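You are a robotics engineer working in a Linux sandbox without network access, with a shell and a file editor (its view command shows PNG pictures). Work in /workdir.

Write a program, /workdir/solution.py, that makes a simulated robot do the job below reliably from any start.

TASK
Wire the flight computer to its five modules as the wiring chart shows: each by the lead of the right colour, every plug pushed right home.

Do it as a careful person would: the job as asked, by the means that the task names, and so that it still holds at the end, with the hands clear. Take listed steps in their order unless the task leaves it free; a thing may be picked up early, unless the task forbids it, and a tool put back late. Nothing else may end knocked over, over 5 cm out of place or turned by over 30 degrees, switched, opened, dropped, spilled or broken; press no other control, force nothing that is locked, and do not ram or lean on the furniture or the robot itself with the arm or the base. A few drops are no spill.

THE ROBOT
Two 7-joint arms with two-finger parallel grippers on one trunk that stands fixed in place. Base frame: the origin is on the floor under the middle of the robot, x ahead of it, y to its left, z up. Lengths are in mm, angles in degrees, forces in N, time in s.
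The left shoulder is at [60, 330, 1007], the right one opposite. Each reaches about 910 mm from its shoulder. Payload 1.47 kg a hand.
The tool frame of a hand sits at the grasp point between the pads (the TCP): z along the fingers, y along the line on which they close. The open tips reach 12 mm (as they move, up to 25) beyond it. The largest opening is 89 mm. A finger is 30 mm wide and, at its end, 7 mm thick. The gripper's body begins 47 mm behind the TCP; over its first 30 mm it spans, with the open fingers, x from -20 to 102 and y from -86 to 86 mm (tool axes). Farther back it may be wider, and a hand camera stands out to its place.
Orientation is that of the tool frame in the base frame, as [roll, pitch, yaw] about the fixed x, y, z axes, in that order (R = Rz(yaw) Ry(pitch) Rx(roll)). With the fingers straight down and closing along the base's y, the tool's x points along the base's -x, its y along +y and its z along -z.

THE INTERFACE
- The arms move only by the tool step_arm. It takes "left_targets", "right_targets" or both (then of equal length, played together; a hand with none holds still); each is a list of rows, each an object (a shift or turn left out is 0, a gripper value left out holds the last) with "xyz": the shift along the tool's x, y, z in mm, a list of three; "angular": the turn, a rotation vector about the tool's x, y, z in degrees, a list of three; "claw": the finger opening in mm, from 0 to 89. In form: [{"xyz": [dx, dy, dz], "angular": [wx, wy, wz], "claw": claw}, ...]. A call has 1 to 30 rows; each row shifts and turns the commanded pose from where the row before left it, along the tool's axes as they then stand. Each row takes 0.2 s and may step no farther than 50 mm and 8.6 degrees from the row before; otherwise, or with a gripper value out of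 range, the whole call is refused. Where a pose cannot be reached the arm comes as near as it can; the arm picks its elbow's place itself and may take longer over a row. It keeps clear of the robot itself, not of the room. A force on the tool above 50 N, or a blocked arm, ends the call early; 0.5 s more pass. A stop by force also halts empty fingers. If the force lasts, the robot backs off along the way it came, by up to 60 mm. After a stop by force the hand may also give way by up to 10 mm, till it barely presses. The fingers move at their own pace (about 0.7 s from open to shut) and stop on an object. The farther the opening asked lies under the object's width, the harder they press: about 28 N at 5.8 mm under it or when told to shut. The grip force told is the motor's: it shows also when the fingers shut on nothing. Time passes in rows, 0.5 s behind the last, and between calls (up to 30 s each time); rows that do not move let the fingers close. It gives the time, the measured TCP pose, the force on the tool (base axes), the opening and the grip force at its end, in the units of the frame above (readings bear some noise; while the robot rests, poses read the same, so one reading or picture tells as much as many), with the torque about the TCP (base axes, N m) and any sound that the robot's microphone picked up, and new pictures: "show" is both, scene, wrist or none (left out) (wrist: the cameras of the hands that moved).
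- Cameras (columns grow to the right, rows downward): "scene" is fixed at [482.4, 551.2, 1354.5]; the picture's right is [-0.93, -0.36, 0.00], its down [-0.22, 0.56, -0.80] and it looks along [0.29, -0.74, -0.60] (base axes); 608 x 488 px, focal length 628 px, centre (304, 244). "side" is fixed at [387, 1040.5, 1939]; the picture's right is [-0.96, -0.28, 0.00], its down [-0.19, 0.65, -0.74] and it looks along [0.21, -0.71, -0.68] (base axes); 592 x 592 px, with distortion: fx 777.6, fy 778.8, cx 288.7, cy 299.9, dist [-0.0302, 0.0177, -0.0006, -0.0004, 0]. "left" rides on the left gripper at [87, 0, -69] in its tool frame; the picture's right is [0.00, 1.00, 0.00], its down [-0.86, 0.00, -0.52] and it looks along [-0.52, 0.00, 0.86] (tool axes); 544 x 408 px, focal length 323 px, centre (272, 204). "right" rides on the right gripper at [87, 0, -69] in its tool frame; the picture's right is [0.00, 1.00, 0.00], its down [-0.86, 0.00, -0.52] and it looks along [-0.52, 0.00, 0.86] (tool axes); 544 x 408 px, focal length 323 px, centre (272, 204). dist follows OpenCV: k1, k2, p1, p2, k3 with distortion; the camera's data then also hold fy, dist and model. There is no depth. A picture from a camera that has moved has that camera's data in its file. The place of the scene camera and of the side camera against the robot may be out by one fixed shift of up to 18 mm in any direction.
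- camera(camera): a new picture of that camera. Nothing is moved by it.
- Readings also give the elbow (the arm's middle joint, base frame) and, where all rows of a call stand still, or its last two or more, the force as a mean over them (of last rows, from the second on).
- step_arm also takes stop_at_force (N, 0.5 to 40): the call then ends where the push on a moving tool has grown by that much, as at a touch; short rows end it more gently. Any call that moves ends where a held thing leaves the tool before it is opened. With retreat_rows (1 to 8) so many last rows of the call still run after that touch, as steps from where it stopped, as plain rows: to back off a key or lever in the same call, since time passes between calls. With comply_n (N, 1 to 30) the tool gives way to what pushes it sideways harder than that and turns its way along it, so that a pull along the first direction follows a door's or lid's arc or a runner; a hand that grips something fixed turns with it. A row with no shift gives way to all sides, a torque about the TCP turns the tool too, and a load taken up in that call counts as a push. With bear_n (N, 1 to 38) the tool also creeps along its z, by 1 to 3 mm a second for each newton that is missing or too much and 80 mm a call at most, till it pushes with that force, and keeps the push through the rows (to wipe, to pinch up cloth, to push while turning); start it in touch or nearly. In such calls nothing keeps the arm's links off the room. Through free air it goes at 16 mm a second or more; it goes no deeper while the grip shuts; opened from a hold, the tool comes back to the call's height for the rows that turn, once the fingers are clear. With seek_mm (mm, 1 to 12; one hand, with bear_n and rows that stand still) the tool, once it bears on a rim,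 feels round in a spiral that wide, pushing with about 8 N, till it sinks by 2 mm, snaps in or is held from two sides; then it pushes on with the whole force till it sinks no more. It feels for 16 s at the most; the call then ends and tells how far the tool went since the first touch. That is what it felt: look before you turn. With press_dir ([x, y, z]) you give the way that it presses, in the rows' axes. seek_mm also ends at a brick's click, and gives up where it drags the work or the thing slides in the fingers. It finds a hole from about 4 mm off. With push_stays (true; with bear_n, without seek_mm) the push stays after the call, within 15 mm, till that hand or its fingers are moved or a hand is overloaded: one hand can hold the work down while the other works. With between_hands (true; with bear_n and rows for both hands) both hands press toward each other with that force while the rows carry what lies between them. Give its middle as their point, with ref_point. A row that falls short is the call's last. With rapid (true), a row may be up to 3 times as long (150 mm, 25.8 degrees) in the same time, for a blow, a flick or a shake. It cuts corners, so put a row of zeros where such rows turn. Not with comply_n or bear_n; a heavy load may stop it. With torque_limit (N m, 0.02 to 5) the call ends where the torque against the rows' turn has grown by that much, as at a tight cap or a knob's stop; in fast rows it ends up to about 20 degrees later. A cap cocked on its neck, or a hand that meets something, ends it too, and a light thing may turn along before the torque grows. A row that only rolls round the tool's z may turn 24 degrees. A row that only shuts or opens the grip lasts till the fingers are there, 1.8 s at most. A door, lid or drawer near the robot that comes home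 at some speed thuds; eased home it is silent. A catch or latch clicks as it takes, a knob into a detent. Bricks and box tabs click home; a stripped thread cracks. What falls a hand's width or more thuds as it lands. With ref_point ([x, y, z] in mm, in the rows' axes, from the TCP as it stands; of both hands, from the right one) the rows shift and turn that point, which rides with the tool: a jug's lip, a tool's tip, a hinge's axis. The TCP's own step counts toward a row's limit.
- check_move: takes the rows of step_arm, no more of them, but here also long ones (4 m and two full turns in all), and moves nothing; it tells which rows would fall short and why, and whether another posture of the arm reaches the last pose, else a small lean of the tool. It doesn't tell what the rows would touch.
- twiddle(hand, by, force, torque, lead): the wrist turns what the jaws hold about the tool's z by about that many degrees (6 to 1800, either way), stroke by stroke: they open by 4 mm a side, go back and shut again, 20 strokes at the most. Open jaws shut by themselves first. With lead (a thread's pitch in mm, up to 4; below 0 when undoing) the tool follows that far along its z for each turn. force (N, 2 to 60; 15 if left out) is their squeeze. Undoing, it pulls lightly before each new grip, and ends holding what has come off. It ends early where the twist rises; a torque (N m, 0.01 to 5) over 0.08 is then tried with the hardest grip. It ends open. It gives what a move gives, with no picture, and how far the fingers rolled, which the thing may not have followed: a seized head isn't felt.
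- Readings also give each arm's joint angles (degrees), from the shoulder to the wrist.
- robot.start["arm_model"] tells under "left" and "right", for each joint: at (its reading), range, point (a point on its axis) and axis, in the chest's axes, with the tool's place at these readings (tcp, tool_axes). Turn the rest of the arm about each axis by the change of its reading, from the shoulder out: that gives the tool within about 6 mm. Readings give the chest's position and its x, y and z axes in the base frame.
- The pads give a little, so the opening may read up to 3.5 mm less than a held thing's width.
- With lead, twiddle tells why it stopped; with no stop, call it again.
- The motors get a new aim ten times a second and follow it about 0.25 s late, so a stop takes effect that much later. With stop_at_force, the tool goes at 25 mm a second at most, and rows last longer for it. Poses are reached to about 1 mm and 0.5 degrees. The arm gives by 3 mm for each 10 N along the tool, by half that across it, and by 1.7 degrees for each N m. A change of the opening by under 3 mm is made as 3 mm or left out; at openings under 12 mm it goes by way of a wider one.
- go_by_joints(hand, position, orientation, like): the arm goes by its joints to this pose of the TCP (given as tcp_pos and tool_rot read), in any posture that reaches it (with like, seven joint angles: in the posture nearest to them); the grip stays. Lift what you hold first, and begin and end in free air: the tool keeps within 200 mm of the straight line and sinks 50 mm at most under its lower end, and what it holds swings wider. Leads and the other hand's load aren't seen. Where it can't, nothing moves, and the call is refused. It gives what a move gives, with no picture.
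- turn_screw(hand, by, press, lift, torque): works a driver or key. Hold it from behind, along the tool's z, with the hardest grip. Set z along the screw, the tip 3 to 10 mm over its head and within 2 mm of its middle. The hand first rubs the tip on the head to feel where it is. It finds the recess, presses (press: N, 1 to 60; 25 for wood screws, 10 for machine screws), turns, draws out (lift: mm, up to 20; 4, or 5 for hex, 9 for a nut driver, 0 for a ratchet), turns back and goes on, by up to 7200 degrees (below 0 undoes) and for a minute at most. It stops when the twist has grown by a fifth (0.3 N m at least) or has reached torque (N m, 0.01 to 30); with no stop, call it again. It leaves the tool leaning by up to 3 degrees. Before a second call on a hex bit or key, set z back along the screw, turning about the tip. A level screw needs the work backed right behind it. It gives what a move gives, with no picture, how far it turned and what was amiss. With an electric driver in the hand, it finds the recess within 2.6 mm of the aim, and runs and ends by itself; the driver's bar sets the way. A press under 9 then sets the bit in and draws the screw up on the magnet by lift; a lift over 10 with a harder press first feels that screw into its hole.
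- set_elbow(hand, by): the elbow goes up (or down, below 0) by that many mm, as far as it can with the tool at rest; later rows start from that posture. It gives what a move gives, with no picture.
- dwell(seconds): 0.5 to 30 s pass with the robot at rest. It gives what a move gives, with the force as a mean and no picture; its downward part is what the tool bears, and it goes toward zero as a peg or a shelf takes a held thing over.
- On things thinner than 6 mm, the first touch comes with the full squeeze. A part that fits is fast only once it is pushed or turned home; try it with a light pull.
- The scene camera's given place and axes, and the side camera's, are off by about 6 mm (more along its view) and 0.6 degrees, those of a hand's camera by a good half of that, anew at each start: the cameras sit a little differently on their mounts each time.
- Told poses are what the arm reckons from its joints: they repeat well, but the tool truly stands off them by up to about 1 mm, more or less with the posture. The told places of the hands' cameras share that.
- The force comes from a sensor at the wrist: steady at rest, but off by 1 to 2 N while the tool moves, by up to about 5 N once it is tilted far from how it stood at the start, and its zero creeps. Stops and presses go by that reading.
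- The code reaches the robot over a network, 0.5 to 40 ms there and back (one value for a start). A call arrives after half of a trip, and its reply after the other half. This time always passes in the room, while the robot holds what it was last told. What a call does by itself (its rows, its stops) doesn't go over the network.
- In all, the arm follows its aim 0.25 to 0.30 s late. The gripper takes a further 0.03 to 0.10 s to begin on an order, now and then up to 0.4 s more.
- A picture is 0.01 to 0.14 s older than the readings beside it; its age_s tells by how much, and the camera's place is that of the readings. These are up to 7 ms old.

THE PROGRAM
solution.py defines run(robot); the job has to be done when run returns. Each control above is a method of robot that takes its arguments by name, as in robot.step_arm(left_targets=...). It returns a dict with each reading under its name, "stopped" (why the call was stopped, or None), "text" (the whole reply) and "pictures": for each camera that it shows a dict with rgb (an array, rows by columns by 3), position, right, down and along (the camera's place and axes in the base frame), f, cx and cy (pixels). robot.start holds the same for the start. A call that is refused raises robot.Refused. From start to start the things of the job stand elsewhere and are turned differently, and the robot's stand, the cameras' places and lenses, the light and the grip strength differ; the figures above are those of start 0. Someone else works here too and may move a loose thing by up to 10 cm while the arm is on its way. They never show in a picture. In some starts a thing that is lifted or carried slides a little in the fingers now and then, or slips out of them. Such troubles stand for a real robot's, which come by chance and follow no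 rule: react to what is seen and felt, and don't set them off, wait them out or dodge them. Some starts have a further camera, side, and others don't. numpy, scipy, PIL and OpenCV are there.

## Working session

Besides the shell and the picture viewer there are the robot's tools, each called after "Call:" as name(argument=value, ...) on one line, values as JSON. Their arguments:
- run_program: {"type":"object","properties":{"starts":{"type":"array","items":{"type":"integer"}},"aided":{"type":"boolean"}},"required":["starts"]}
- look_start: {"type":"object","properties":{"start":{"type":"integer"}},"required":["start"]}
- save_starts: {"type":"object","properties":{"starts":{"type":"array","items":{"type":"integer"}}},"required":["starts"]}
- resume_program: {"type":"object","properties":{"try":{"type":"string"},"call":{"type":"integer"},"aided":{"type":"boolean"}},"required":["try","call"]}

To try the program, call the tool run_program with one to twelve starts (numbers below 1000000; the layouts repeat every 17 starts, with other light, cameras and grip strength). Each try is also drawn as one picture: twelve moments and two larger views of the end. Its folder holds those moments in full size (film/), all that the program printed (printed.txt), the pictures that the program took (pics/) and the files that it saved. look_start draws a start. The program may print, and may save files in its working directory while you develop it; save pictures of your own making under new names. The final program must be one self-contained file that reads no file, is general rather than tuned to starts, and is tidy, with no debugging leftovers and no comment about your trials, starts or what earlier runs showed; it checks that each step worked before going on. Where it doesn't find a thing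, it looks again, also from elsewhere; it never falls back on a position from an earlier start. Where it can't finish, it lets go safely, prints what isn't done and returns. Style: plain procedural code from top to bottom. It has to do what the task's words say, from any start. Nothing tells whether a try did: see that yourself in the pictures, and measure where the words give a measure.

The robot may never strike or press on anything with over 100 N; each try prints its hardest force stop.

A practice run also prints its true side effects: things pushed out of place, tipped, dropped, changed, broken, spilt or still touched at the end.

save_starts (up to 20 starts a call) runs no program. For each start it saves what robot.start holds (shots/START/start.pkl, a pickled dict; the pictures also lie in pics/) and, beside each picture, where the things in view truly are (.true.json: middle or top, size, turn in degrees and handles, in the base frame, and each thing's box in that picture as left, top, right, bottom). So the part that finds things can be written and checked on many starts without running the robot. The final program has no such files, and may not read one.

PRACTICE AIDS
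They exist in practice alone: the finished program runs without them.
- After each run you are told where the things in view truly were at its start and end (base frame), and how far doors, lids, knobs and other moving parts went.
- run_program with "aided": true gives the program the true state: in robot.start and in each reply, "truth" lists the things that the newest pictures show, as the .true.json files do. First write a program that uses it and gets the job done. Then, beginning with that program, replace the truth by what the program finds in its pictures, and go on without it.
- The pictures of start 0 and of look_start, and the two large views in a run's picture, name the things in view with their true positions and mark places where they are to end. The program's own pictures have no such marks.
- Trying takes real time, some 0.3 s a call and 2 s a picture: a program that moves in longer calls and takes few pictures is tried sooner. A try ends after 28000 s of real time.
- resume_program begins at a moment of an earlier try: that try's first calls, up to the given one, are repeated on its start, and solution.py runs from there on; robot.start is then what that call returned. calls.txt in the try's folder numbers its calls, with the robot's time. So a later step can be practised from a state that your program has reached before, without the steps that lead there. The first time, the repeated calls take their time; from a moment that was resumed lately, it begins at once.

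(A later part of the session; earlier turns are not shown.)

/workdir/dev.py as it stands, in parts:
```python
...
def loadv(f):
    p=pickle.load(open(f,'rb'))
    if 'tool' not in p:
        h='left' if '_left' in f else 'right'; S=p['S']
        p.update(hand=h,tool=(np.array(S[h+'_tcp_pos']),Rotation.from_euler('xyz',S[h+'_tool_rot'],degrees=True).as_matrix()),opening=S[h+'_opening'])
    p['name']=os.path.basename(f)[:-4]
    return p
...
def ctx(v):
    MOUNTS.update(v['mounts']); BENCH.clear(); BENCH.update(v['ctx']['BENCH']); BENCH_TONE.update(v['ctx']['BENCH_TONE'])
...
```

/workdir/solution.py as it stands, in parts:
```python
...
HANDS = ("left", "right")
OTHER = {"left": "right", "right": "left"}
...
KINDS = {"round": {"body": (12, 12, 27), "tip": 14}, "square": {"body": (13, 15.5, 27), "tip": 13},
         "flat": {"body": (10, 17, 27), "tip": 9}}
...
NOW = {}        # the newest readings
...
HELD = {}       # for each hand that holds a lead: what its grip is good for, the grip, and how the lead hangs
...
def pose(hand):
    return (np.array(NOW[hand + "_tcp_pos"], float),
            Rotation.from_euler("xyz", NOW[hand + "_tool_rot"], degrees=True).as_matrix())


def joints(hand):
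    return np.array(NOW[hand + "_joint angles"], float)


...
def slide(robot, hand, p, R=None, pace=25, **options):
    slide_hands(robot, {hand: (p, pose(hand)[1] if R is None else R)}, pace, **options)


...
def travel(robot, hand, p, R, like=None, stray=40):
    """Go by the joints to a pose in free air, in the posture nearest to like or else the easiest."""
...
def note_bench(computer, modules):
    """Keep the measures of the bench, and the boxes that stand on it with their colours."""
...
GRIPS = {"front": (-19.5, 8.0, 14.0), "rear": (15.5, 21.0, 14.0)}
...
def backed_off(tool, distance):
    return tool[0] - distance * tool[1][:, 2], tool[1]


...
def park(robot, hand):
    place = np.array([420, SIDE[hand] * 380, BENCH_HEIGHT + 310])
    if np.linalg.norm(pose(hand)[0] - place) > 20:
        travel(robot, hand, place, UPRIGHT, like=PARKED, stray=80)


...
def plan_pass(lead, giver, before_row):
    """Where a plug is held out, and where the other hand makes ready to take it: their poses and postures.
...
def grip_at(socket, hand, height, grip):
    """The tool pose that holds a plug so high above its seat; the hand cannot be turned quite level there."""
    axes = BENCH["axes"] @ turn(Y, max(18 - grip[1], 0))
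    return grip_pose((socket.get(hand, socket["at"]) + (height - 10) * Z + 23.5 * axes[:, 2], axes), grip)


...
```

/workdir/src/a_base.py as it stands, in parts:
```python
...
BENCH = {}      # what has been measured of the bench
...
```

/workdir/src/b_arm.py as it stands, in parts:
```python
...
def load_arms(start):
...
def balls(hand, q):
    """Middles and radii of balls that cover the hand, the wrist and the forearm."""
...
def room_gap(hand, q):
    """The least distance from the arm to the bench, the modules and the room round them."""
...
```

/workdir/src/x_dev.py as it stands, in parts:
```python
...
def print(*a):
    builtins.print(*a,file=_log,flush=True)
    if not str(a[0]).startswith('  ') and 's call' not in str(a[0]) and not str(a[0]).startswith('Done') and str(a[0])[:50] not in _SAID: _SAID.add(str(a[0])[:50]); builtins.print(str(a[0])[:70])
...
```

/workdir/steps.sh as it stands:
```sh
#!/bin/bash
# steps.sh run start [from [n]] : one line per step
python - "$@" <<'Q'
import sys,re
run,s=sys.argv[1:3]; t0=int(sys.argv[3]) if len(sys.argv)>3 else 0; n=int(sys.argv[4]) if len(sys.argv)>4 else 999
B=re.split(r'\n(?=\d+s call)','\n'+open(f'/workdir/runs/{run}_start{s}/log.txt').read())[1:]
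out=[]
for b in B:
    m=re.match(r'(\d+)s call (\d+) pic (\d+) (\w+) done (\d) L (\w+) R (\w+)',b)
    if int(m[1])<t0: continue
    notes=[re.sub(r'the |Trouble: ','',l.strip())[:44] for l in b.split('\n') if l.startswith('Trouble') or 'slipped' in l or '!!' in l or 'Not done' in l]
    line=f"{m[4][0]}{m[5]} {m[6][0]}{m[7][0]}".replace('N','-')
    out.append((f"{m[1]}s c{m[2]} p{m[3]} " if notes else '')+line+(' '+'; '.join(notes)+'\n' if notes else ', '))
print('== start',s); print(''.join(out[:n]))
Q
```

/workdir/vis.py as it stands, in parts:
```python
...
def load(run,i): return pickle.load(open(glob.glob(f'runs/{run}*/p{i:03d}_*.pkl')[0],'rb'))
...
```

Call:
run_program(starts=[108,116,120,123,126,128,131,135], aided=true)

```text
start 108: the program ran to its end; ended at 2202 s after 1657 calls; force stops 0; side effects: lm green lead b is still touched; lm blue lead is still touched; lm red lead is still touched; picture: runs/033_start108/film.png
truly, at the start (base frame, mm): white lead middle [825.0, 104.0, 744.0]; white plug middle [723.0, 154.0, 745.0], turned -103.0 degrees; white plug middle [714.0, 97.0, 745.0], turned -102.0 degrees; yellow lead middle [779.0, 64.0, 743.0]; yellow plug middle [674.0, 21.0, 746.0], turned -55.0 degrees; yellow plug middle [708.0, -24.0, 746.0], turned -55.0 degrees; green lead middle [832.0, -110.0, 743.0]; green plug middle [722.0, -72.0, 746.0], turned -84.0 degrees; green plug middle [728.0, -128.0, 746.0], turned -84.0 degrees; blue lead middle [853.0, -233.0, 742.0]; blue plug middle [751.0, -203.0, 746.0], turned -81.0 degrees; blue plug middle [760.0, -259.0, 746.0], turned -81.0 degrees; red lead middle [822.0, -359.0, 743.0]; red plug middle [728.0, -297.0, 746.0], turned -109.0 degrees; red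 plug middle [710.0, -350.0, 746.0], turned -109.0 degrees; red tape gun middle [464.0, 349.0, 769.0], turned 2.0 degrees
truly, at the end (base frame, mm): white lead middle [534.0, -250.0, 811.0]; white plug middle [583.0, -167.0, 784.0], turned -1.0 degrees; white plug middle [583.0, -315.0, 784.0], turned -180.0 degrees; yellow lead middle [536.0, -141.0, 804.0]; yellow plug middle [583.0, -240.0, 781.0], turned 0.0 degrees; yellow plug middle [583.0, -44.0, 781.0], turned 180.0 degrees; green lead middle [792.0, 17.0, 761.0]; green plug middle [836.0, 96.0, 748.0], turned 129.0 degrees; green plug middle [746.0, 101.0, 766.0], turned -25.0 degrees; blue lead middle [627.0, 31.0, 791.0]; blue plug middle [583.0, 70.0, 781.0], turned 90.0 degrees; blue plug middle [583.0, -3.0, 781.0], turned -1.0 degrees; red lead middle [626.0, 33.0, 800.0]; red plug middle [583.0, 145.0, 783.0], turned 179.0 degrees; red plug middle [583.0, -85.0, 783.0], turned 0.0 degrees
Trouble: fault in survey
faults
Trouble: a move was stopped: fault
The white lead has slipped out of the left hand.
Trouble: the left hand does not hold the plug well
Trouble: the plug is no longer where it was
Trouble: the lead cannot be reached
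Trouble: there is no room for the fingers
The green lead has slipped out of the left hand.
Trouble: there is no place that both hands reach
CAP

start 116: the program ran to its end; ended at 1231 s after 946 calls; force stops 0; side effects: none; picture: runs/033_start116/film.png
truly, at the start (base frame, mm): white lead middle [816.0, 117.0, 743.0]; white plug middle [705.0, 104.0, 745.0], turned -69.0 degrees; white plug middle [725.0, 51.0, 745.0], turned -69.0 degrees; yellow lead middle [809.0, -88.0, 743.0]; yellow plug middle [721.0, -16.0, 746.0], turned -115.0 degrees; yellow plug middle [697.0, -66.0, 746.0], turned -115.0 degrees; green lead middle [804.0, -229.0, 744.0]; green plug middle [720.0, -154.0, 746.0], turned -120.0 degrees; green plug middle [692.0, -202.0, 746.0], turned -120.0 degrees; blue lead middle [844.0, -285.0, 743.0]; blue plug middle [776.0, -228.0, 746.0], turned -87.0 degrees; blue plug middle [779.0, -284.0, 746.0], turned -88.0 degrees; red lead middle [805.0, -378.0, 743.0]; red plug middle [693.0, -386.0, 746.0], turned -72.0 degrees; red plug middle [711.0, -439.0, 746.0], turned -72.0 degrees; red tape gun middle [464.0, 299.0, 769.0], turned 2.0 degrees
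truly, at the end (base frame, mm): white lead middle [525.0, -297.0, 812.0]; white plug middle [583.0, -365.0, 783.0], turned 0.0 degrees; white plug middle [583.0, -217.0, 783.0], turned 179.0 degrees; yellow lead middle [527.0, -194.0, 804.0]; yellow plug middle [583.0, -290.0, 781.0], turned 1.0 degrees; yellow plug middle [583.0, -94.0, 781.0], turned 179.0 degrees; green lead middle [541.0, -312.0, 829.0]; green plug middle [583.0, -440.0, 781.0], turned 0.0 degrees; green plug middle [583.0, -176.0, 781.0], turned -180.0 degrees; blue lead middle [602.0, -14.0, 840.0]; blue plug middle [583.0, -53.0, 781.0], turned 180.0 degrees; blue plug middle [583.0, 20.0, 781.0], turned 0.0 degrees; red lead middle [534.0, -16.0, 831.0]; red plug middle [583.0, -135.0, 783.0], turned 1.0 degrees; red plug middle [583.0, 95.0, 783.0], turned 179.0 degrees; yellow camera box middle [385.0, 415.0, 758.0], turned -88.0 degrees
faults
Trouble: a move was stopped: fault
The blue lead has slipped out of the right hand.
Trouble: the right hand does not hold the plug well
Trouble: the left hand cannot reach [ 548. -245.  997.]
Trouble: the plug did not snap in

start 120: the program ran to its end; ended at 934 s after 773 calls; force stops 0; side effects: pressed on panel door leaf with the arm or base; picture: runs/033_start120/film.png
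truly, at the start (base frame, mm): white lead middle [826.0, 221.0, 743.0]; white plug middle [722.0, 262.0, 745.0], turned -97.0 degrees; white plug middle [715.0, 207.0, 745.0], turned -97.0 degrees; yellow lead middle [801.0, 114.0, 743.0]; yellow plug middle [687.0, 126.0, 746.0], turned -82.0 degrees; yellow plug middle [695.0, 70.0, 746.0], turned -82.0 degrees; green lead middle [788.0, 9.0, 743.0]; green plug middle [679.0, -22.0, 746.0], turned -60.0 degrees; green plug middle [707.0, -70.0, 746.0], turned -60.0 degrees; blue lead middle [790.0, -155.0, 743.0]; blue plug middle [689.0, -129.0, 746.0], turned -107.0 degrees; blue plug middle [673.0, -182.0, 746.0], turned -107.0 degrees; red lead middle [842.0, -245.0, 743.0]; red plug middle [740.0, -195.0, 746.0], turned -84.0 degrees; red plug middle [746.0, -250.0, 746.0], turned -85.0 degrees; red tape gun middle [464.0, 449.0, 769.0], turned 2.0 degrees
truly, at the end (base frame, mm): white lead middle [525.0, -151.0, 798.0]; white plug middle [583.0, -215.0, 783.0], turned 0.0 degrees; white plug middle [582.0, -68.0, 784.0], turned 179.0 degrees; yellow lead middle [624.0, -46.0, 792.0]; yellow plug middle [583.0, 56.0, 781.0], turned 180.0 degrees; yellow plug middle [583.0, -140.0, 781.0], turned 0.0 degrees; green lead middle [736.0, -14.0, 767.0]; green plug middle [649.0, -61.0, 748.0], turned 174.0 degrees; green plug middle [664.0, -14.0, 756.0], turned -19.0 degrees; blue lead middle [548.0, 185.0, 820.0]; blue plug middle [583.0, 170.0, 781.0], turned -90.0 degrees; blue plug middle [583.0, 97.0, 781.0], turned 0.0 degrees; red lead middle [616.0, 124.0, 798.0]; red plug middle [583.0, 245.0, 783.0], turned 90.0 degrees; red plug middle [583.0, 15.0, 783.0], turned 1.0 degrees; red tape gun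 middle [464.0, 449.0, 769.0], turned 2.0 degrees
Trouble: fault in survey
faults
Trouble: a move was stopped: fault
Trouble: the plug did not snap in
Trouble: the hanging plug was not taken across its thin side
The green lead has slipped out of the left hand.
Trouble: a move was stopped: stopped (right hand): the arm was blocked
Trouble: a move was stopped: stopped in row 2 (right hand): the arm wa
Not done: the green lead, with 0 of its 2 plugs home.

start 123: the program ran to its end; ended at 979 s after 743 calls; force stops 0; side effects: none; picture: runs/033_start123/film.png
truly, at the start (base frame, mm): white lead middle [804.0, 143.0, 743.0]; white plug middle [693.0, 134.0, 745.0], turned -71.0 degrees; white plug middle [711.0, 81.0, 745.0], turned -71.0 degrees; yellow lead middle [790.0, -44.0, 743.0]; yellow plug middle [685.0, -2.0, 746.0], turned -98.0 degrees; yellow plug middle [677.0, -58.0, 746.0], turned -97.0 degrees; green lead middle [821.0, -136.0, 743.0]; green plug middle [714.0, -96.0, 746.0], turned -96.0 degrees; green plug middle [708.0, -151.0, 746.0], turned -96.0 degrees; blue lead middle [781.0, -228.0, 743.0]; blue plug middle [670.0, -201.0, 746.0], turned -89.0 degrees; blue plug middle [670.0, -257.0, 746.0], turned -89.0 degrees; red lead middle [820.0, -396.0, 743.0]; red plug middle [742.0, -316.0, 746.0], turned -121.0 degrees; red plug middle [713.0, -364.0, 746.0], turned -121.0 degrees; red tape gun middle [464.0, 349.0, 769.0], turned 2.0 degrees
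truly, at the end (base frame, mm): white lead middle [523.0, -247.0, 817.0]; white plug middle [583.0, -315.0, 784.0], turned 2.0 degrees; white plug middle [583.0, -167.0, 783.0], turned 178.0 degrees; yellow lead middle [595.0, -129.0, 806.0]; yellow plug middle [583.0, -240.0, 781.0], turned 0.0 degrees; yellow plug middle [583.0, -44.0, 781.0], turned 0.0 degrees; green lead middle [625.0, -261.0, 826.0]; green plug middle [583.0, -126.0, 782.0], turned 179.0 degrees; green plug middle [583.0, -390.0, 781.0], turned 0.0 degrees; blue lead middle [641.0, 52.0, 823.0]; blue plug middle [583.0, 70.0, 781.0], turned -180.0 degrees; blue plug middle [583.0, -3.0, 781.0], turned -1.0 degrees; red lead middle [632.0, 34.0, 835.0]; red plug middle [583.0, 145.0, 783.0], turned 180.0 degrees; red plug middle [583.0, -85.0, 783.0], turned 0.0 degrees; red tape gun middle [464.0, 349.0, 769.0], turned 2.0 degrees
Trouble: fault in survey
faults
Trouble: a move was stopped: fault
Trouble: the plug did not snap in
The yellow lead has slipped out of the left hand.

start 126: the program ran to its end; ended at 1066 s after 832 calls; force stops 0; side effects: none; picture: runs/033_start126/film.png
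truly, at the start (base frame, mm): white lead middle [827.0, 99.0, 743.0]; white plug middle [718.0, 77.0, 745.0], turned -64.0 degrees; white plug middle [743.0, 26.0, 745.0], turned -64.0 degrees; yellow lead middle [810.0, -97.0, 745.0]; yellow plug middle [720.0, -36.0, 746.0], turned -110.0 degrees; yellow plug middle [698.0, -69.0, 746.0], turned -113.0 degrees; green lead middle [796.0, -147.0, 743.0]; green plug middle [681.0, -135.0, 746.0], turned -83.0 degrees; green plug middle [692.0, -190.0, 746.0], turned -83.0 degrees; blue lead middle [777.0, -323.0, 743.0]; blue plug middle [676.0, -271.0, 746.0], turned -103.0 degrees; blue plug middle [663.0, -325.0, 746.0], turned -103.0 degrees; red lead middle [846.0, -394.0, 743.0]; red plug middle [744.0, -373.0, 746.0], turned -86.0 degrees; red plug middle [747.0, -429.0, 746.0], turned -87.0 degrees; red tape gun middle [464.0, 299.0, 769.0], turned 2.0 degrees
truly, at the end (base frame, mm): white lead middle [642.0, -303.0, 818.0]; white plug middle [583.0, -365.0, 783.0], turned -180.0 degrees; white plug middle [583.0, -217.0, 783.0], turned 0.0 degrees; yellow lead middle [621.0, -203.0, 863.0]; yellow plug middle [583.0, -290.0, 781.0], turned 90.0 degrees; yellow plug middle [583.0, -94.0, 781.0], turned 89.0 degrees; green lead middle [614.0, -311.0, 856.0]; green plug middle [583.0, -176.0, 782.0], turned 179.0 degrees; green plug middle [583.0, -440.0, 782.0], turned 0.0 degrees; blue lead middle [639.0, -25.0, 789.0]; blue plug middle [583.0, -53.0, 781.0], turned -180.0 degrees; blue plug middle [583.0, 20.0, 781.0], turned -89.0 degrees; red lead middle [530.0, -16.0, 825.0]; red plug middle [583.0, -135.0, 783.0], turned 0.0 degrees; red plug middle [583.0, 95.0, 783.0], turned 179.0 degrees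; yellow camera box middle [385.0, 415.0, 758.0], turned -88.0 degrees
Trouble: fault in survey
faults
Trouble: a move was stopped: fault
The blue lead has slipped out of the right hand.
The white lead has slipped out of the left hand.

start 128: the program ran to its end; ended at 837 s after 655 calls; force stops 0; side effects: none; picture: runs/033_start128/film.png
truly, at the start (base frame, mm): white lead middle [800.0, 153.0, 744.0]; white plug middle [694.0, 188.0, 745.0], turned -93.0 degrees; white plug middle [691.0, 132.0, 745.0], turned -93.0 degrees; yellow lead middle [827.0, 63.0, 744.0]; yellow plug middle [717.0, 56.0, 746.0], turned -70.0 degrees; yellow plug middle [728.0, 0.0, 746.0], turned -72.0 degrees; green lead middle [831.0, -123.0, 743.0]; green plug middle [731.0, -85.0, 746.0], turned -105.0 degrees; green plug middle [717.0, -139.0, 746.0], turned -105.0 degrees; blue lead middle [794.0, -275.0, 743.0]; blue plug middle [693.0, -221.0, 746.0], turned -104.0 degrees; blue plug middle [679.0, -275.0, 746.0], turned -104.0 degrees; red lead middle [850.0, -412.0, 742.0]; red plug middle [768.0, -349.0, 746.0], turned -112.0 degrees; red plug middle [747.0, -401.0, 746.0], turned -112.0 degrees; brown carton back top flap middle [499.0, 635.0, 751.0], turned to 0.0 degrees (shut 90.0, open 0.0)
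truly, at the end (base frame, mm): white lead middle [526.0, -252.0, 812.0]; white plug middle [583.0, -167.0, 783.0], turned 0.0 degrees; white plug middle [582.0, -315.0, 784.0], turned -179.0 degrees; yellow lead middle [538.0, -143.0, 803.0]; yellow plug middle [583.0, -44.0, 781.0], turned -1.0 degrees; yellow plug middle [583.0, -240.0, 781.0], turned -180.0 degrees; green lead middle [626.0, -259.0, 823.0]; green plug middle [583.0, -126.0, 781.0], turned 180.0 degrees; green plug middle [583.0, -390.0, 781.0], turned 0.0 degrees; blue lead middle [639.0, 58.0, 817.0]; blue plug middle [583.0, 70.0, 781.0], turned -180.0 degrees; blue plug middle [583.0, -3.0, 781.0], turned 0.0 degrees; red lead middle [530.0, 37.0, 806.0]; red plug middle [582.0, -84.0, 784.0], turned 1.0 degrees; red plug middle [583.0, 145.0, 783.0], turned 180.0 degrees; red tape gun middle [464.0, 349.0, 769.0], turned 2.0 degrees
truly, parts that move: brown carton back top flap turns from 90 (shut) to 0 (open) degrees: 0 at the start, 0 to 0 on the way, 0 at the end
faults
Trouble: a move was stopped: fault
The white lead has slipped out of the left hand.

start 131: the program ran to its end; ended at 1287 s after 980 calls; force stops 0; side effects: none; picture: runs/033_start131/film.png
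truly, at the start (base frame, mm): white lead middle [794.0, 103.0, 743.0]; white plug middle [683.0, 110.0, 745.0], turned -79.0 degrees; white plug middle [694.0, 55.0, 745.0], turned -79.0 degrees; yellow lead middle [778.0, -75.0, 743.0]; yellow plug middle [668.0, -46.0, 746.0], turned -91.0 degrees; yellow plug middle [667.0, -102.0, 746.0], turned -91.0 degrees; green lead middle [797.0, -181.0, 743.0]; green plug middle [688.0, -149.0, 746.0], turned -92.0 degrees; green plug middle [686.0, -205.0, 746.0], turned -92.0 degrees; blue lead middle [785.0, -314.0, 743.0]; blue plug middle [694.0, -245.0, 746.0], turned -113.0 degrees; blue plug middle [672.0, -297.0, 746.0], turned -113.0 degrees; red lead middle [827.0, -445.0, 743.0]; red plug middle [737.0, -377.0, 746.0], turned -113.0 degrees; red plug middle [716.0, -429.0, 746.0], turned -113.0 degrees; red tape gun middle [464.0, 299.0, 769.0], turned 2.0 degrees
truly, at the end (base frame, mm): white lead middle [630.0, -298.0, 787.0]; white plug middle [583.0, -217.0, 783.0], turned -180.0 degrees; white plug middle [582.0, -365.0, 784.0], turned 0.0 degrees; yellow lead middle [638.0, -198.0, 826.0]; yellow plug middle [583.0, -94.0, 781.0], turned 180.0 degrees; yellow plug middle [583.0, -290.0, 781.0], turned -1.0 degrees; green lead middle [545.0, -311.0, 829.0]; green plug middle [583.0, -176.0, 781.0], turned -1.0 degrees; green plug middle [583.0, -440.0, 782.0], turned 180.0 degrees; blue lead middle [642.0, 6.0, 811.0]; blue plug middle [583.0, 20.0, 781.0], turned -180.0 degrees; blue plug middle [583.0, -53.0, 781.0], turned 0.0 degrees; red lead middle [574.0, -27.0, 817.0]; red plug middle [583.0, -135.0, 783.0], turned -179.0 degrees; red plug middle [583.0, 94.0, 783.0], turned 91.0 degrees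; yellow camera box middle [385.0, 415.0, 758.0], turned -88.0 degrees
faults
Trouble: a move was stopped: fault
The red lead has slipped out of the right hand.
Trouble: the plug cannot be taken from the left hand
Trouble: the plug is no longer where it was
Trouble: the plug did not snap in

start 135: the program ran to its end; ended at 1132 s after 911 calls; force stops 0; side effects: none; picture: runs/033_start135/film.png
truly, at the start (base frame, mm): white lead middle [790.0, 35.0, 743.0]; white plug middle [681.0, 61.0, 745.0], turned -89.0 degrees; white plug middle [682.0, 5.0, 745.0], turned -89.0 degrees; yellow lead middle [807.0, -58.0, 743.0]; yellow plug middle [694.0, -45.0, 746.0], turned -82.0 degrees; yellow plug middle [701.0, -100.0, 746.0], turned -82.0 degrees; green lead middle [788.0, -221.0, 743.0]; green plug middle [687.0, -169.0, 746.0], turned -103.0 degrees; green plug middle [675.0, -224.0, 746.0], turned -103.0 degrees; blue lead middle [842.0, -263.0, 744.0]; blue plug middle [733.0, -274.0, 746.0], turned -69.0 degrees; blue plug middle [753.0, -327.0, 746.0], turned -69.0 degrees; red lead middle [834.0, -407.0, 743.0]; red plug middle [722.0, -394.0, 746.0], turned -69.0 degrees; red plug middle [742.0, -447.0, 746.0], turned -69.0 degrees; red tape gun middle [464.0, 299.0, 769.0], turned 2.0 degrees
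truly, at the end (base frame, mm): white lead middle [611.0, -262.0, 792.0]; white plug middle [583.0, -365.0, 784.0], turned -1.0 degrees; white plug middle [583.0, -217.0, 783.0], turned -1.0 degrees; yellow lead middle [579.0, -180.0, 805.0]; yellow plug middle [583.0, -290.0, 781.0], turned 0.0 degrees; yellow plug middle [583.0, -94.0, 781.0], turned 0.0 degrees; green lead middle [625.0, -311.0, 832.0]; green plug middle [583.0, -176.0, 781.0], turned 180.0 degrees; green plug middle [583.0, -440.0, 781.0], turned 0.0 degrees; blue lead middle [638.0, 18.0, 831.0]; blue plug middle [583.0, 20.0, 781.0], turned -180.0 degrees; blue plug middle [583.0, -53.0, 781.0], turned 0.0 degrees; red lead middle [560.0, 0.0, 863.0]; red plug middle [583.0, -135.0, 783.0], turned 1.0 degrees; red plug middle [583.0, 95.0, 783.0], turned 91.0 degrees; yellow camera box middle [385.0, 415.0, 758.0], turned -88.0 degrees
Trouble: fault in survey
faults
Trouble: a move was stopped: fault
Trouble: the left hand does not hold the plug well
Trouble: the right hand does not hold the plug well
Trouble: no plug is seen hanging
The yellow lead has slipped out of the left hand.
```

```bash
cd /workdir; ./steps.sh 033 120 | cut -c1-200 | tail -22; grep -n -B3 -A3 "blocked" runs/033_start120/log.txt | cut -c1-200 | head -30; ls runs/033_start120/film | head -20
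```

```text
859s c694 p131 g0 l- !! stopped 700 step_arm stopped in row 2 (ri; a move was stopped: stopped in row 2 (right ; !! stopped 704 go_by_joints stopped (right h; a move was stopped: stopped (right hand):
876s c704 p131 g0 -- !! stopped 705 go_by_joints stopped (right h; a move was stopped: stopped (right hand): ar; !! stopped 710 step_arm stopped in row 2 (ri; a move was stopped: stopped in row 2 (rig
883s c710 p131 g0 -- !! stopped 711 go_by_joints stopped (right h; a move was stopped: stopped (right hand): ar; !! stopped 713 step_arm stopped in row 2 (ri; a move was stopped: stopped in row 2 (rig
886s c713 p131 g0 -- !! stopped 714 go_by_joints stopped (right h; a move was stopped: stopped (right hand): ar; !! stopped 716 step_arm stopped in row 2 (ri; a move was stopped: stopped in row 2 (rig
888s c716 p131 g0 -- !! stopped 717 go_by_joints stopped (right h; a move was stopped: stopped (right hand): ar; !! stopped 719 step_arm stopped in row 2 (ri; a move was stopped: stopped in row 2 (rig
891s c719 p131 g0 -- !! stopped 720 go_by_joints stopped (right h; a move was stopped: stopped (right hand): ar; !! stopped 722 step_arm stopped in row 2 (ri; a move was stopped: stopped in row 2 (rig
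894s c723 p131 g0 -- !! stopped 724 go_by_joints stopped (right h; a move was stopped: stopped (right hand): ar; !! stopped 726 step_arm stopped in row 2 (ri; a move was stopped: stopped in row 2 (rig
897s c726 p131 g0 -- !! stopped 727 go_by_joints stopped (right h; a move was stopped: stopped (right hand): ar; !! stopped 729 step_arm stopped in row 2 (ri; a move was stopped: stopped in row 2 (rig
899s c729 p131 g0 -- !! stopped 730 go_by_joints stopped (right h; a move was stopped: stopped (right hand): ar; !! stopped 732 step_arm stopped in row 2 (ri; a move was stopped: stopped in row 2 (rig
901s c732 p131 g0 -- !! stopped 733 go_by_joints stopped (right h; a move was stopped: stopped (right hand): ar; !! stopped 735 step_arm stopped in row 2 (ri; a move was stopped: stopped in row 2 (rig
904s c735 p131 g0 -- !! stopped 736 go_by_joints stopped (right h; a move was stopped: stopped (right hand): ar; !! stopped 738 step_arm stopped in row 2 (ri; a move was stopped: stopped in row 2 (rig
907s c739 p131 g0 -- !! stopped 740 go_by_joints stopped (right h; a move was stopped: stopped (right hand): ar; !! stopped 742 step_arm stopped in row 2 (ri; a move was stopped: stopped in row 2 (rig
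910s c742 p131 g0 -- !! stopped 743 go_by_joints stopped (right h; a move was stopped: stopped (right hand): ar; !! stopped 745 step_arm stopped in row 2 (ri; a move was stopped: stopped in row 2 (rig
912s c745 p131 g0 -- !! stopped 746 go_by_joints stopped (right h; a move was stopped: stopped (right hand): ar; !! stopped 748 step_arm stopped in row 2 (ri; a move was stopped: stopped in row 2 (rig
914s c748 p131 g0 -- !! stopped 749 go_by_joints stopped (right h; a move was stopped: stopped (right hand): ar; !! stopped 751 step_arm stopped in row 2 (ri; a move was stopped: stopped in row 2 (rig
917s c751 p131 g0 -- !! stopped 752 go_by_joints stopped (right h; a move was stopped: stopped (right hand): ar; !! stopped 754 step_arm stopped in row 2 (ri; a move was stopped: stopped in row 2 (rig
920s c755 p131 g0 -- !! stopped 756 go_by_joints stopped (right h; a move was stopped: stopped (right hand): ar; !! stopped 758 step_arm stopped in row 2 (ri; a move was stopped: stopped in row 2 (rig
922s c758 p131 g0 -- !! stopped 759 go_by_joints stopped (right h; a move was stopped: stopped (right hand): ar; !! stopped 761 step_arm stopped in row 2 (ri; a move was stopped: stopped in row 2 (rig
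925s c761 p131 g0 -- !! stopped 762 go_by_joints stopped (right h; a move was stopped: stopped (right hand): ar; !! stopped 764 step_arm stopped in row 2 (ri; a move was stopped: stopped in row 2 (rig
927s c764 p131 g0 -- !! stopped 765 go_by_joints stopped (right h; a move was stopped: stopped (right hand): ar; !! stopped 767 step_arm stopped in row 2 (ri; a move was stopped: stopped in row 2 (rig
930s c767 p131 g0 -- !! stopped 768 go_by_joints stopped (right h; a move was stopped: stopped (right hand): ar; !! stopped 770 step_arm stopped in row 2 (ri; a move was stopped: stopped in row 2 (rig

196-   arrived True dF [0.2 0.  0.1] grip -19.5
197-   taken 15.5 13.3 dF [-0.4 -0.2  0.1]
198-   in left pic 130 off(way,side,tail) [1.1 0.  2.3] tilt 75 wanted 75
199:   !! stopped 677 go_by_joints stopped (right hand): the arm was blocked (forearm on something outside); the commanded pose is now the measur
200:Trouble: a move was stopped: stopped (right hand): the arm was blocked (forearm on something outside); the commanded pose is now the measured one
201:   !! stopped 679 step_arm stopped in row 2 (right hand): the arm was blocked (forearm on something outside); the commanded pose is now t
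202:Trouble: a move was stopped: stopped in row 2 (right hand): the arm was blocked (forearm on something outside); the commanded pose is now the measured one
203-842s call 679 pic 131 green done 0 L front R None
204-   both #12 cost 59 left [ 636.3  -37.4 1227.4] [ 23.  23.  -2.  62.  40.  69. -59.] other [ 645.6 -122.4  939.4] [ 20.  25.   4. 134.  12. -49.  -6.]
205:   !! stopped 680 go_by_joints stopped (right hand): the arm was blocked (forearm on something outside); the commanded pose is now the measur
206:Trouble: a move was stopped: stopped (right hand): the arm was blocked (forearm on something outside); the commanded pose is now the measured one
207:   !! stopped 682 step_arm stopped in row 2 (right hand): the arm was blocked (forearm on something outside); the commanded pose is now t
208:Trouble: a move was stopped: stopped in row 2 (right hand): the arm was blocked (forearm on something outside); the commanded pose is now the measured one
209-845s call 682 pic 131 green done 0 L front R None
210-   both #12 cost 59 left [ 636.3  -37.4 1227.4] [ 23.  23.  -2.  62.  40.  69. -59.] other [ 645.6 -122.4  939.4] [ 20.  25.   4. 134.  12. -49.  -6.]
211:   !! stopped 683 go_by_joints stopped (right hand): the arm was blocked (forearm on something outside); the commanded pose is now the measur
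212:Trouble: a move was stopped: stopped (right hand): the arm was blocked (forearm on something outside); the commanded pose is now the measured one
213:   !! stopped 685 step_arm stopped in row 2 (right hand): the arm was blocked (forearm on something outside); the commanded pose is now t
214:Trouble: a move was stopped: stopped in row 2 (right hand): the arm was blocked (forearm on something outside); the commanded pose is now the measured one
215-848s call 685 pic 131 green done 0 L front R None
216-   both #12 cost 59 left [ 636.3  -37.4 1227.4] [ 23.  23.  -2.  62.  40.  69. -59.] other [ 645.6 -122.4  939.4] [ 20.  25.   4. 134.  12. -49.  -6.]
217:   !! stopped 686 go_by_joints stopped (right hand): the arm was blocked (forearm on something outside); the commanded pose is now the measur
218:Trouble: a move was stopped: stopped (right hand): the arm was blocked (forearm on something outside); the commanded pose is now the measured one
219:   !! stopped 688 step_arm stopped in row 2 (right hand): the arm was blocked (forearm on something outside); the commanded pose is now t
220:Trouble: a move was stopped: stopped in row 2 (right hand): the arm was blocked (forearm on something outside); the commanded pose is now the measured one
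221-850s call 688 pic 131 green done 0 L failed R None
222-   lay left from [647.6 -23.3 943. ] [ 0.3 -1.   0.1] to [698.2  57.6 777.7] [ 0.  -1.  -0.1] cost -1 finite 313 q [ 21.  54.   6.  68. -15.  54. -56.]
223:   !! stopped 689 go_by_joints stopped (right hand): the arm was blocked (forearm on something outside); the commanded pose is now the measur
224:Trouble: a move was stopped: stopped (right hand): the arm was blocked (forearm on something outside); the commanded pose is now the measured one
225:   !! stopped 691 step_arm stopped in row 2 (right hand): the arm was blocked (forearm on something outside); the commanded pose is now t
00_0s.png
01_49s.png
02_94s.png
03_133s.png
04_196s.png
05_293s.png
06_422s.png
07_526s.png
08_652s.png
09_719s.png
10_836s.png
11_934s.png
```

View /workdir/runs/033_start120/film.png

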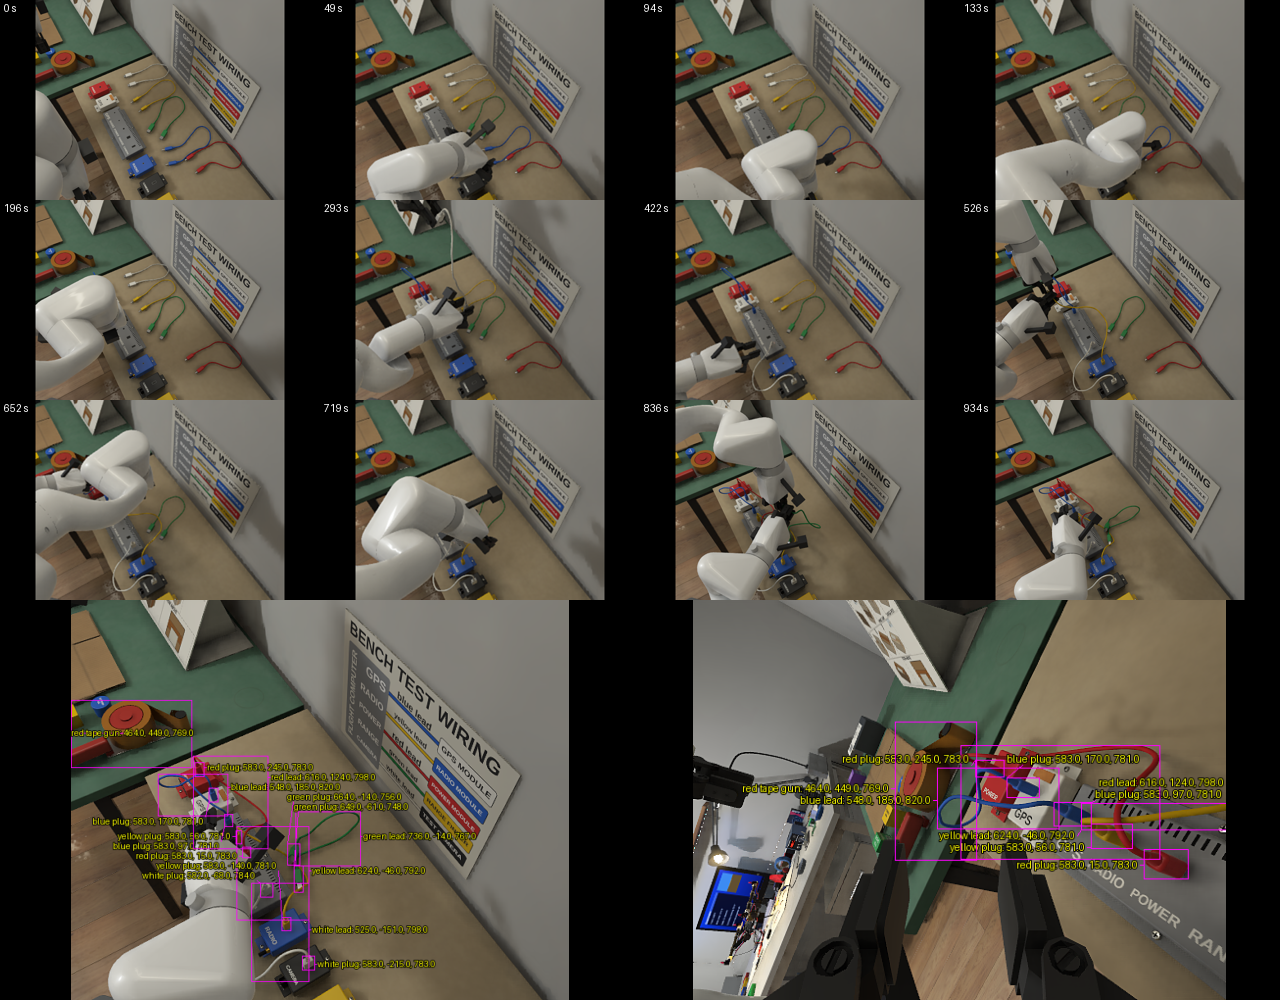

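```bash
cd /workdir; sed -n 186,198p runs/033_start120/log.txt | cut -c1-220; sed -n '668,682p' runs/033_start120/calls.txt | cut -c1-200; cat > t58.py <<'E'
exec(open('/workdir/dev.py').read())
load_arms(pickle.load(open(sorted(glob.glob('shots/*/start.pkl'))[0],'rb')))
for i in (128,130):
    v=loadv(glob.glob(f'runs/033_start120/p{i:03d}_*')[0]); ctx(v); S=v['S']; print(v['call'],S['right_joint angles'],S['right_elbow'],S['right_tcp_pos'],room_gap('right',np.array(S['right_joint angles'])), BENCH['row_y'])
    print(balls('right',np.array(S['right_joint angles']))[0][0,-5:])
# most outward elbow places in all runs
R=[]
for f in glob.glob('runs/028_start*/p*.pkl')+glob.glob('runs/033_start120/p*.pkl'):
    p=pickle.load(open(f,'rb'))
    if 'row_y' in p['ctx']['BENCH']: e=p['S']['right_elbow']; R.append((e[1]-p['ctx']['BENCH']['row_y'][0],*e,f))
for r in sorted(R)[:8]: print(np.round(r[:4]),r[4])
E
python t58.py; ls shots; ls runs/033_start120/pics | tail -4; ls start0/pics
```

```text
   !! 643 ['heard: thud']
Trouble: a move was stopped: fault
The green lead has slipped out of the left hand.
804s call 649 pic 128 green done 1 L None R None
   !! 657 ['heard: pop']
821s call 658 pic 128 green done 0 L None R rear
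   both #2 cost 141 right [645.5 -66.5 939.4] [-12.  46.  34. 125. -20. -63.  58.] other [646.3 -18.8 987.6] [ 29.  42.  -1.  54.   6.  79. -47.]
   in right pic 128 off(way,side,tail) [ 0.4 -0.7  1.8] tilt 75 wanted 75
   slid [-2.1 -2.1  0.7] area 102 err [-0.3  0.1  0.7] tilt 75 yaw 15.0 z [920.0, 946.0]
   both #2 cost 141 right [645.5 -66.5 939.4] [-12.  46.  34. 125. -20. -63.  58.] other [646.3 -18.8 987.6] [ 29.  42.  -1.  54.   6.  79. -47.]
   arrived True dF [0.2 0.  0.1] grip -19.5
   taken 15.5 13.3 dF [-0.4 -0.2  0.1]
   in left pic 130 off(way,side,tail) [1.1 0.  2.3] tilt 75 wanted 75
668 832.1 s go_by_joints
669 832.1 s camera
670 834.5 s step_arm
671 835.6 s step_arm
672 835.6 s camera
673 836.5 s step_arm
674 837.7 s step_arm
675 838.7 s dwell
676 838.7 s camera
677 840.4 s go_by_joints
678 841.3 s step_arm
679 842.1 s step_arm
680 843.2 s go_by_joints
681 844.5 s step_arm
682 845.3 s step_arm
665 [-41.8, 94.2, 85.1, 129.5, -0.5, -52.8, -16.7] [313.1, -484.8, 981.0] [645.8, -66.7, 938.8] [-11.5] (np.float64(-288.9711324129926), np.float64(244.43182362808673))
[[ 462.7 -195.9  960.4]
 [ 401.4 -146.2  965.9]
 [ 371.7 -259.3  970.9]
 [ 342.  -372.4  976. ]
 [ 312.2 -485.5  981. ]]
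676 [-52.8, 93.6, 84.4, 144.4, -0.5, -56.8, -17.2] [278.0, -531.0, 982.9] [588.3, -106.7, 945.7] [-57.1] (np.float64(-288.9711324129926), np.float64(244.43182362808673))
[[ 405.3 -236.2  966.5]
 [ 344.2 -186.4  972.5]
 [ 322.1 -301.2  976.2]
 [ 300.1 -416.1  979.8]
 [ 278.  -531.   983.5]]
[-242.  278. -531.  983.] runs/033_start120/p130_left.pkl
[-196.  313. -485.  981.] runs/033_start120/p128_left.pkl
[-196.  313. -485.  981.] runs/033_start120/p129_left.pkl
[-166.  251. -557.  984.] runs/028_start108/p056_left.pkl
[-123.  292. -514.  980.] runs/028_start108/p054_left.pkl
[-123.  292. -514.  980.] runs/028_start108/p055_left.pkl
[ -51.  172. -340. 1283.] runs/028_start104/p070_right.pkl
[ -48.  194. -337. 1273.] runs/033_start120/p094_right.pkl
0
1
10
11
12
13
14
15
16
17
18
19
2
20
21
22
23
24
25
26
27
28
29
3
30
31
32
33
34
35
36
4
5
6
7
8
9
728_left.json
728_left.png
827_scene.json
827_scene.png
000_left.json
000_left.png
000_right.json
000_right.png
000_scene.json
000_scene.png
000_side.json
000_side.png
```

Call:
look_start(start=120)

```text
time: 0.0
left_tcp_pos: [458.9, 236.7, 1088.7]
left_tool_rot: [-180.0, 0.1, -180.0]
left_contact_force: [0.0, 0.0, 0.0]
left_wrist_torque: [0.0, 0.0, 0.0]
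left_opening: 88.8
left_finger_force: 0.0
left_joint angles: [63.5, -19.0, -41.9, 110.7, -12.7, 83.8, -155.5]
left_elbow: [65.1, 398.0, 1297.1]
right_tcp_pos: [414.7, -204.6, 1046.6]
right_tool_rot: [-179.8, 0.0, 180.0]
right_contact_force: [0.0, 0.0, 0.0]
right_wrist_torque: [0.0, 0.0, 0.0]
right_opening: 88.8
right_finger_force: 0.0
right_joint angles: [80.4, -32.8, -47.3, 122.7, -23.9, 81.8, -138.3]
right_elbow: [75.9, -462.7, 1273.1]
chest position: [-0.0, 0.0, 1007.0]
chest axes: [[1.0, 0.0, 0.0], [0.0, 1.0, 0.0], [0.0, 0.0, 1.0]]
pictures: runs/034_start120/pics/000_scene.png, runs/034_start120/pics/000_right.png, runs/034_start120/pics/000_left.png, runs/034_start120/pics/000_side.png
```

```bash
cd /workdir; cat > src/x_e5.py <<'E'

def run(robot):
    NOW.update(robot.start); load_arms(robot.start); np.set_printoptions(precision=0,suppress=True)
    global call
    _c=call
    def call(robot,control,**a):
        r=_c(robot,control,**a); h=a.get('hand') or ('left' if 'left_targets' in a else 'right')
        if LOUD: print(control[:6],h[0],np.array(a.get('like',[])),'->',joints(h),np.array(NOW[h+'_elbow']),r['stopped'] or '')
        return r
    ys=145-np.array([0,75,148,189,230,271,312,385,460,535.])
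    S=[{'at':np.array([583.3,y,769])} for y in ys]
    note_bench(S[2:7],dict(red=S[0],white=S[1],blue=S[7],black=S[8],yellow=S[9]))
    for h in HANDS: park(robot,h)
    for helper,mod in (('left',S[9]),('right',S[0])):
        hand=OTHER[helper]; lead=dict(KINDS['square'],kind='square',helper=helper,done=[],sockets=[mod,S[4]],snags=0)
        tool=grip_at(mod,hand,150,GRIPS['rear']); travel(robot,hand,*tool)
        HELD[hand]={'use':'rear','grip':GRIPS['rear']}; LOUD.append(1)
        for before in (False,True):
            show,q,_,_=plan_pass(lead,hand,before); print('plan',q)
            travel(robot,hand,*show,like=q,stray=30)
            slide(robot,hand,*backed_off(pose(hand),70))
            call(robot,'set_elbow',hand=hand,by=200)
            slide(robot,hand,*backed_off(pose(hand),-70))
        HELD.clear(); LOUD.clear(); park(robot,hand)
LOUD=[]
E
cat src/[a-w]_*.py src/x_e5.py | grep -v '#DBG' > solution.py
```

```text
(no output)
```

Call:
run_program(starts=[0], aided=true)

```text
start 0: the program ran to its end; ended at 66 s after 33 calls; force stops 0; side effects: none; picture: runs/035_start0/film.png
truly, at the start (base frame, mm): white lead middle [793.0, 135.0, 744.0]; white plug middle [681.0, 156.0, 745.0], turned -87.0 degrees; white plug middle [690.0, 100.0, 745.0], turned -86.0 degrees; yellow lead middle [818.0, 47.0, 744.0]; yellow plug middle [708.0, 41.0, 746.0], turned -71.0 degrees; yellow plug middle [719.0, -15.0, 746.0], turned -72.0 degrees; green lead middle [805.0, -101.0, 743.0]; green plug middle [695.0, -71.0, 746.0], turned -91.0 degrees; green plug middle [694.0, -127.0, 746.0], turned -91.0 degrees; blue lead middle [845.0, -226.0, 743.0]; blue plug middle [742.0, -180.0, 746.0], turned -87.0 degrees; blue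 plug middle [745.0, -236.0, 746.0], turned -87.0 degrees; red lead middle [841.0, -380.0, 743.0]; red plug middle [758.0, -355.0, 746.0], turned -117.0 degrees; red plug middle [732.0, -405.0, 746.0], turned -117.0 degrees; red tape gun middle [464.0, 349.0, 769.0], turned 2.0 degrees
truly, at the end (base frame, mm): white lead middle [793.0, 135.0, 744.0]; white plug middle [681.0, 156.0, 745.0], turned -87.0 degrees; white plug middle [690.0, 100.0, 745.0], turned -86.0 degrees; yellow lead middle [818.0, 47.0, 744.0]; yellow plug middle [708.0, 41.0, 746.0], turned -71.0 degrees; yellow plug middle [719.0, -15.0, 746.0], turned -72.0 degrees; green lead middle [805.0, -101.0, 743.0]; green plug middle [695.0, -71.0, 746.0], turned -91.0 degrees; green plug middle [694.0, -127.0, 746.0], turned -91.0 degrees; blue lead middle [845.0, -226.0, 743.0]; blue plug middle [742.0, -180.0, 746.0], turned -87.0 degrees; blue plug middle [745.0, -236.0, 746.0], turned -87.0 degrees; red lead middle [841.0, -380.0, 743.0]; red plug middle [758.0, -355.0, 746.0], turned -117.0 degrees; red plug middle [732.0, -405.0, 746.0], turned -117.0 degrees; red tape gun middle [464.0, 349.0, 769.0], turned 2.0 degrees
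plan [ -3.  17.   0. 122. 110.  60. -80.]
go_by_ r [ 20.   5.  -3. 138.  74. -29. -57.] -> [ 19.   5.  -2. 138.  74. -29. -57.] [ 135. -305. 1294.] 
go_by_ r [ 95.  23. -91. 132.  21.  20.   7.] -> [ 95.  24. -91. 132.  22.  21.   7.] [ 102. -209. 1276.] 
go_by_ r [ 15.   4. -10. 123.  15.  29.  11.] -> [ 18.   4. -13. 123.  15.  29.  11.] [ 132. -320. 1296.] 
go_by_ r [  2.   8.   0. 120.  67.  36. -34.] -> [  3.   8.  -1. 120.  66.  36. -34.] [ 153. -326. 1290.] 
go_by_ r [ -3.  17.   0. 122. 110.  60. -80.] -> [ -5.  17.   2. 122. 110.  60. -80.] [ 195. -340. 1272.] 
step_a r [] -> [-10.  10.  -2. 130. 103.  66. -79.] [ 160. -349. 1287.] 
set_el r [] -> [-10.  10.  -2. 130. 103.  66. -79.] [ 161. -349. 1286.] 
step_a r [] -> [ -5.  17.   2. 122. 110.  60. -80.] [ 196. -340. 1272.] 
plan [  7.  26.   2. 159. -17. -89.  74.]
go_by_ r [ 23.   5. -10. 122.  14.  31.  38.] -> [ 19.   5.  -6. 122.  14.  32.  38.] [ 133. -311. 1295.] 
go_by_ r [ 34.  12.   5. 122. 106. -39. -38.] -> [ 33.  12.   6. 122. 106. -40. -39.] [ 151. -264. 1283.] 
go_by_ r [  2.  26.   6. 159. -17. -88.  72.] -> [-66.  94.  84. 164.  -1. -72. -18.] [ 224. -577.  979.] 
step_a r [] -> [-46.  30.  48. 173. -23. -88.  50.] [ 213. -431. 1242.] 
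set_el r [] -> [-24.  24.  27. 172. -23. -93.  61.] [ 217. -374. 1256.] 
step_a r [] -> [-18.  28.  28. 160. -17. -86.  62.] [ 238. -364. 1243.] 
plan [ 32.  43.  -0. 113.  -4. -61.  78.]
go_by_ l [ 32.  43.  -0. 113.  -4. -61.  78.] -> [-19.  97.  91. 114.   2. -60. -21.] [352. 375. 973.] 
step_a l [] -> [-28.  96.  90. 130.   2. -67. -20.] [342. 419. 976.] 
set_el l [] -> [-12.  50.  53. 130.  -2. -68.  39.] [ 308.  339. 1171.] 
step_a l [] -> [ -5.  57.  50. 114.  -2. -60.  37.] [ 326.  312. 1140.] 
plan [ 49.  34.   3. 133.  28. -74.  68.]
go_by_ l [ 18.  34.  25. 128.  11. -58.  56.] -> [ 18.  34.  26. 128.  10. -58.  56.] [ 245.  247. 1225.] 
go_by_ l [ 54.  34.  -2. 133.  28. -73.  71.] -> [ 52.  34.   0. 133.  28. -74.  70.] [ 188.  166. 1219.] 
step_a l [] -> [ 54.  28.   4. 146.  32. -80.  71.] [ 165.  179. 1241.] 
set_el l [] -> [ 54.  28.   4. 146.  32. -80.  71.] [ 165.  179. 1241.] 
step_a l [] -> [ 51.  34.   1. 133.  28. -74.  69.] [ 190.  167. 1219.]
```

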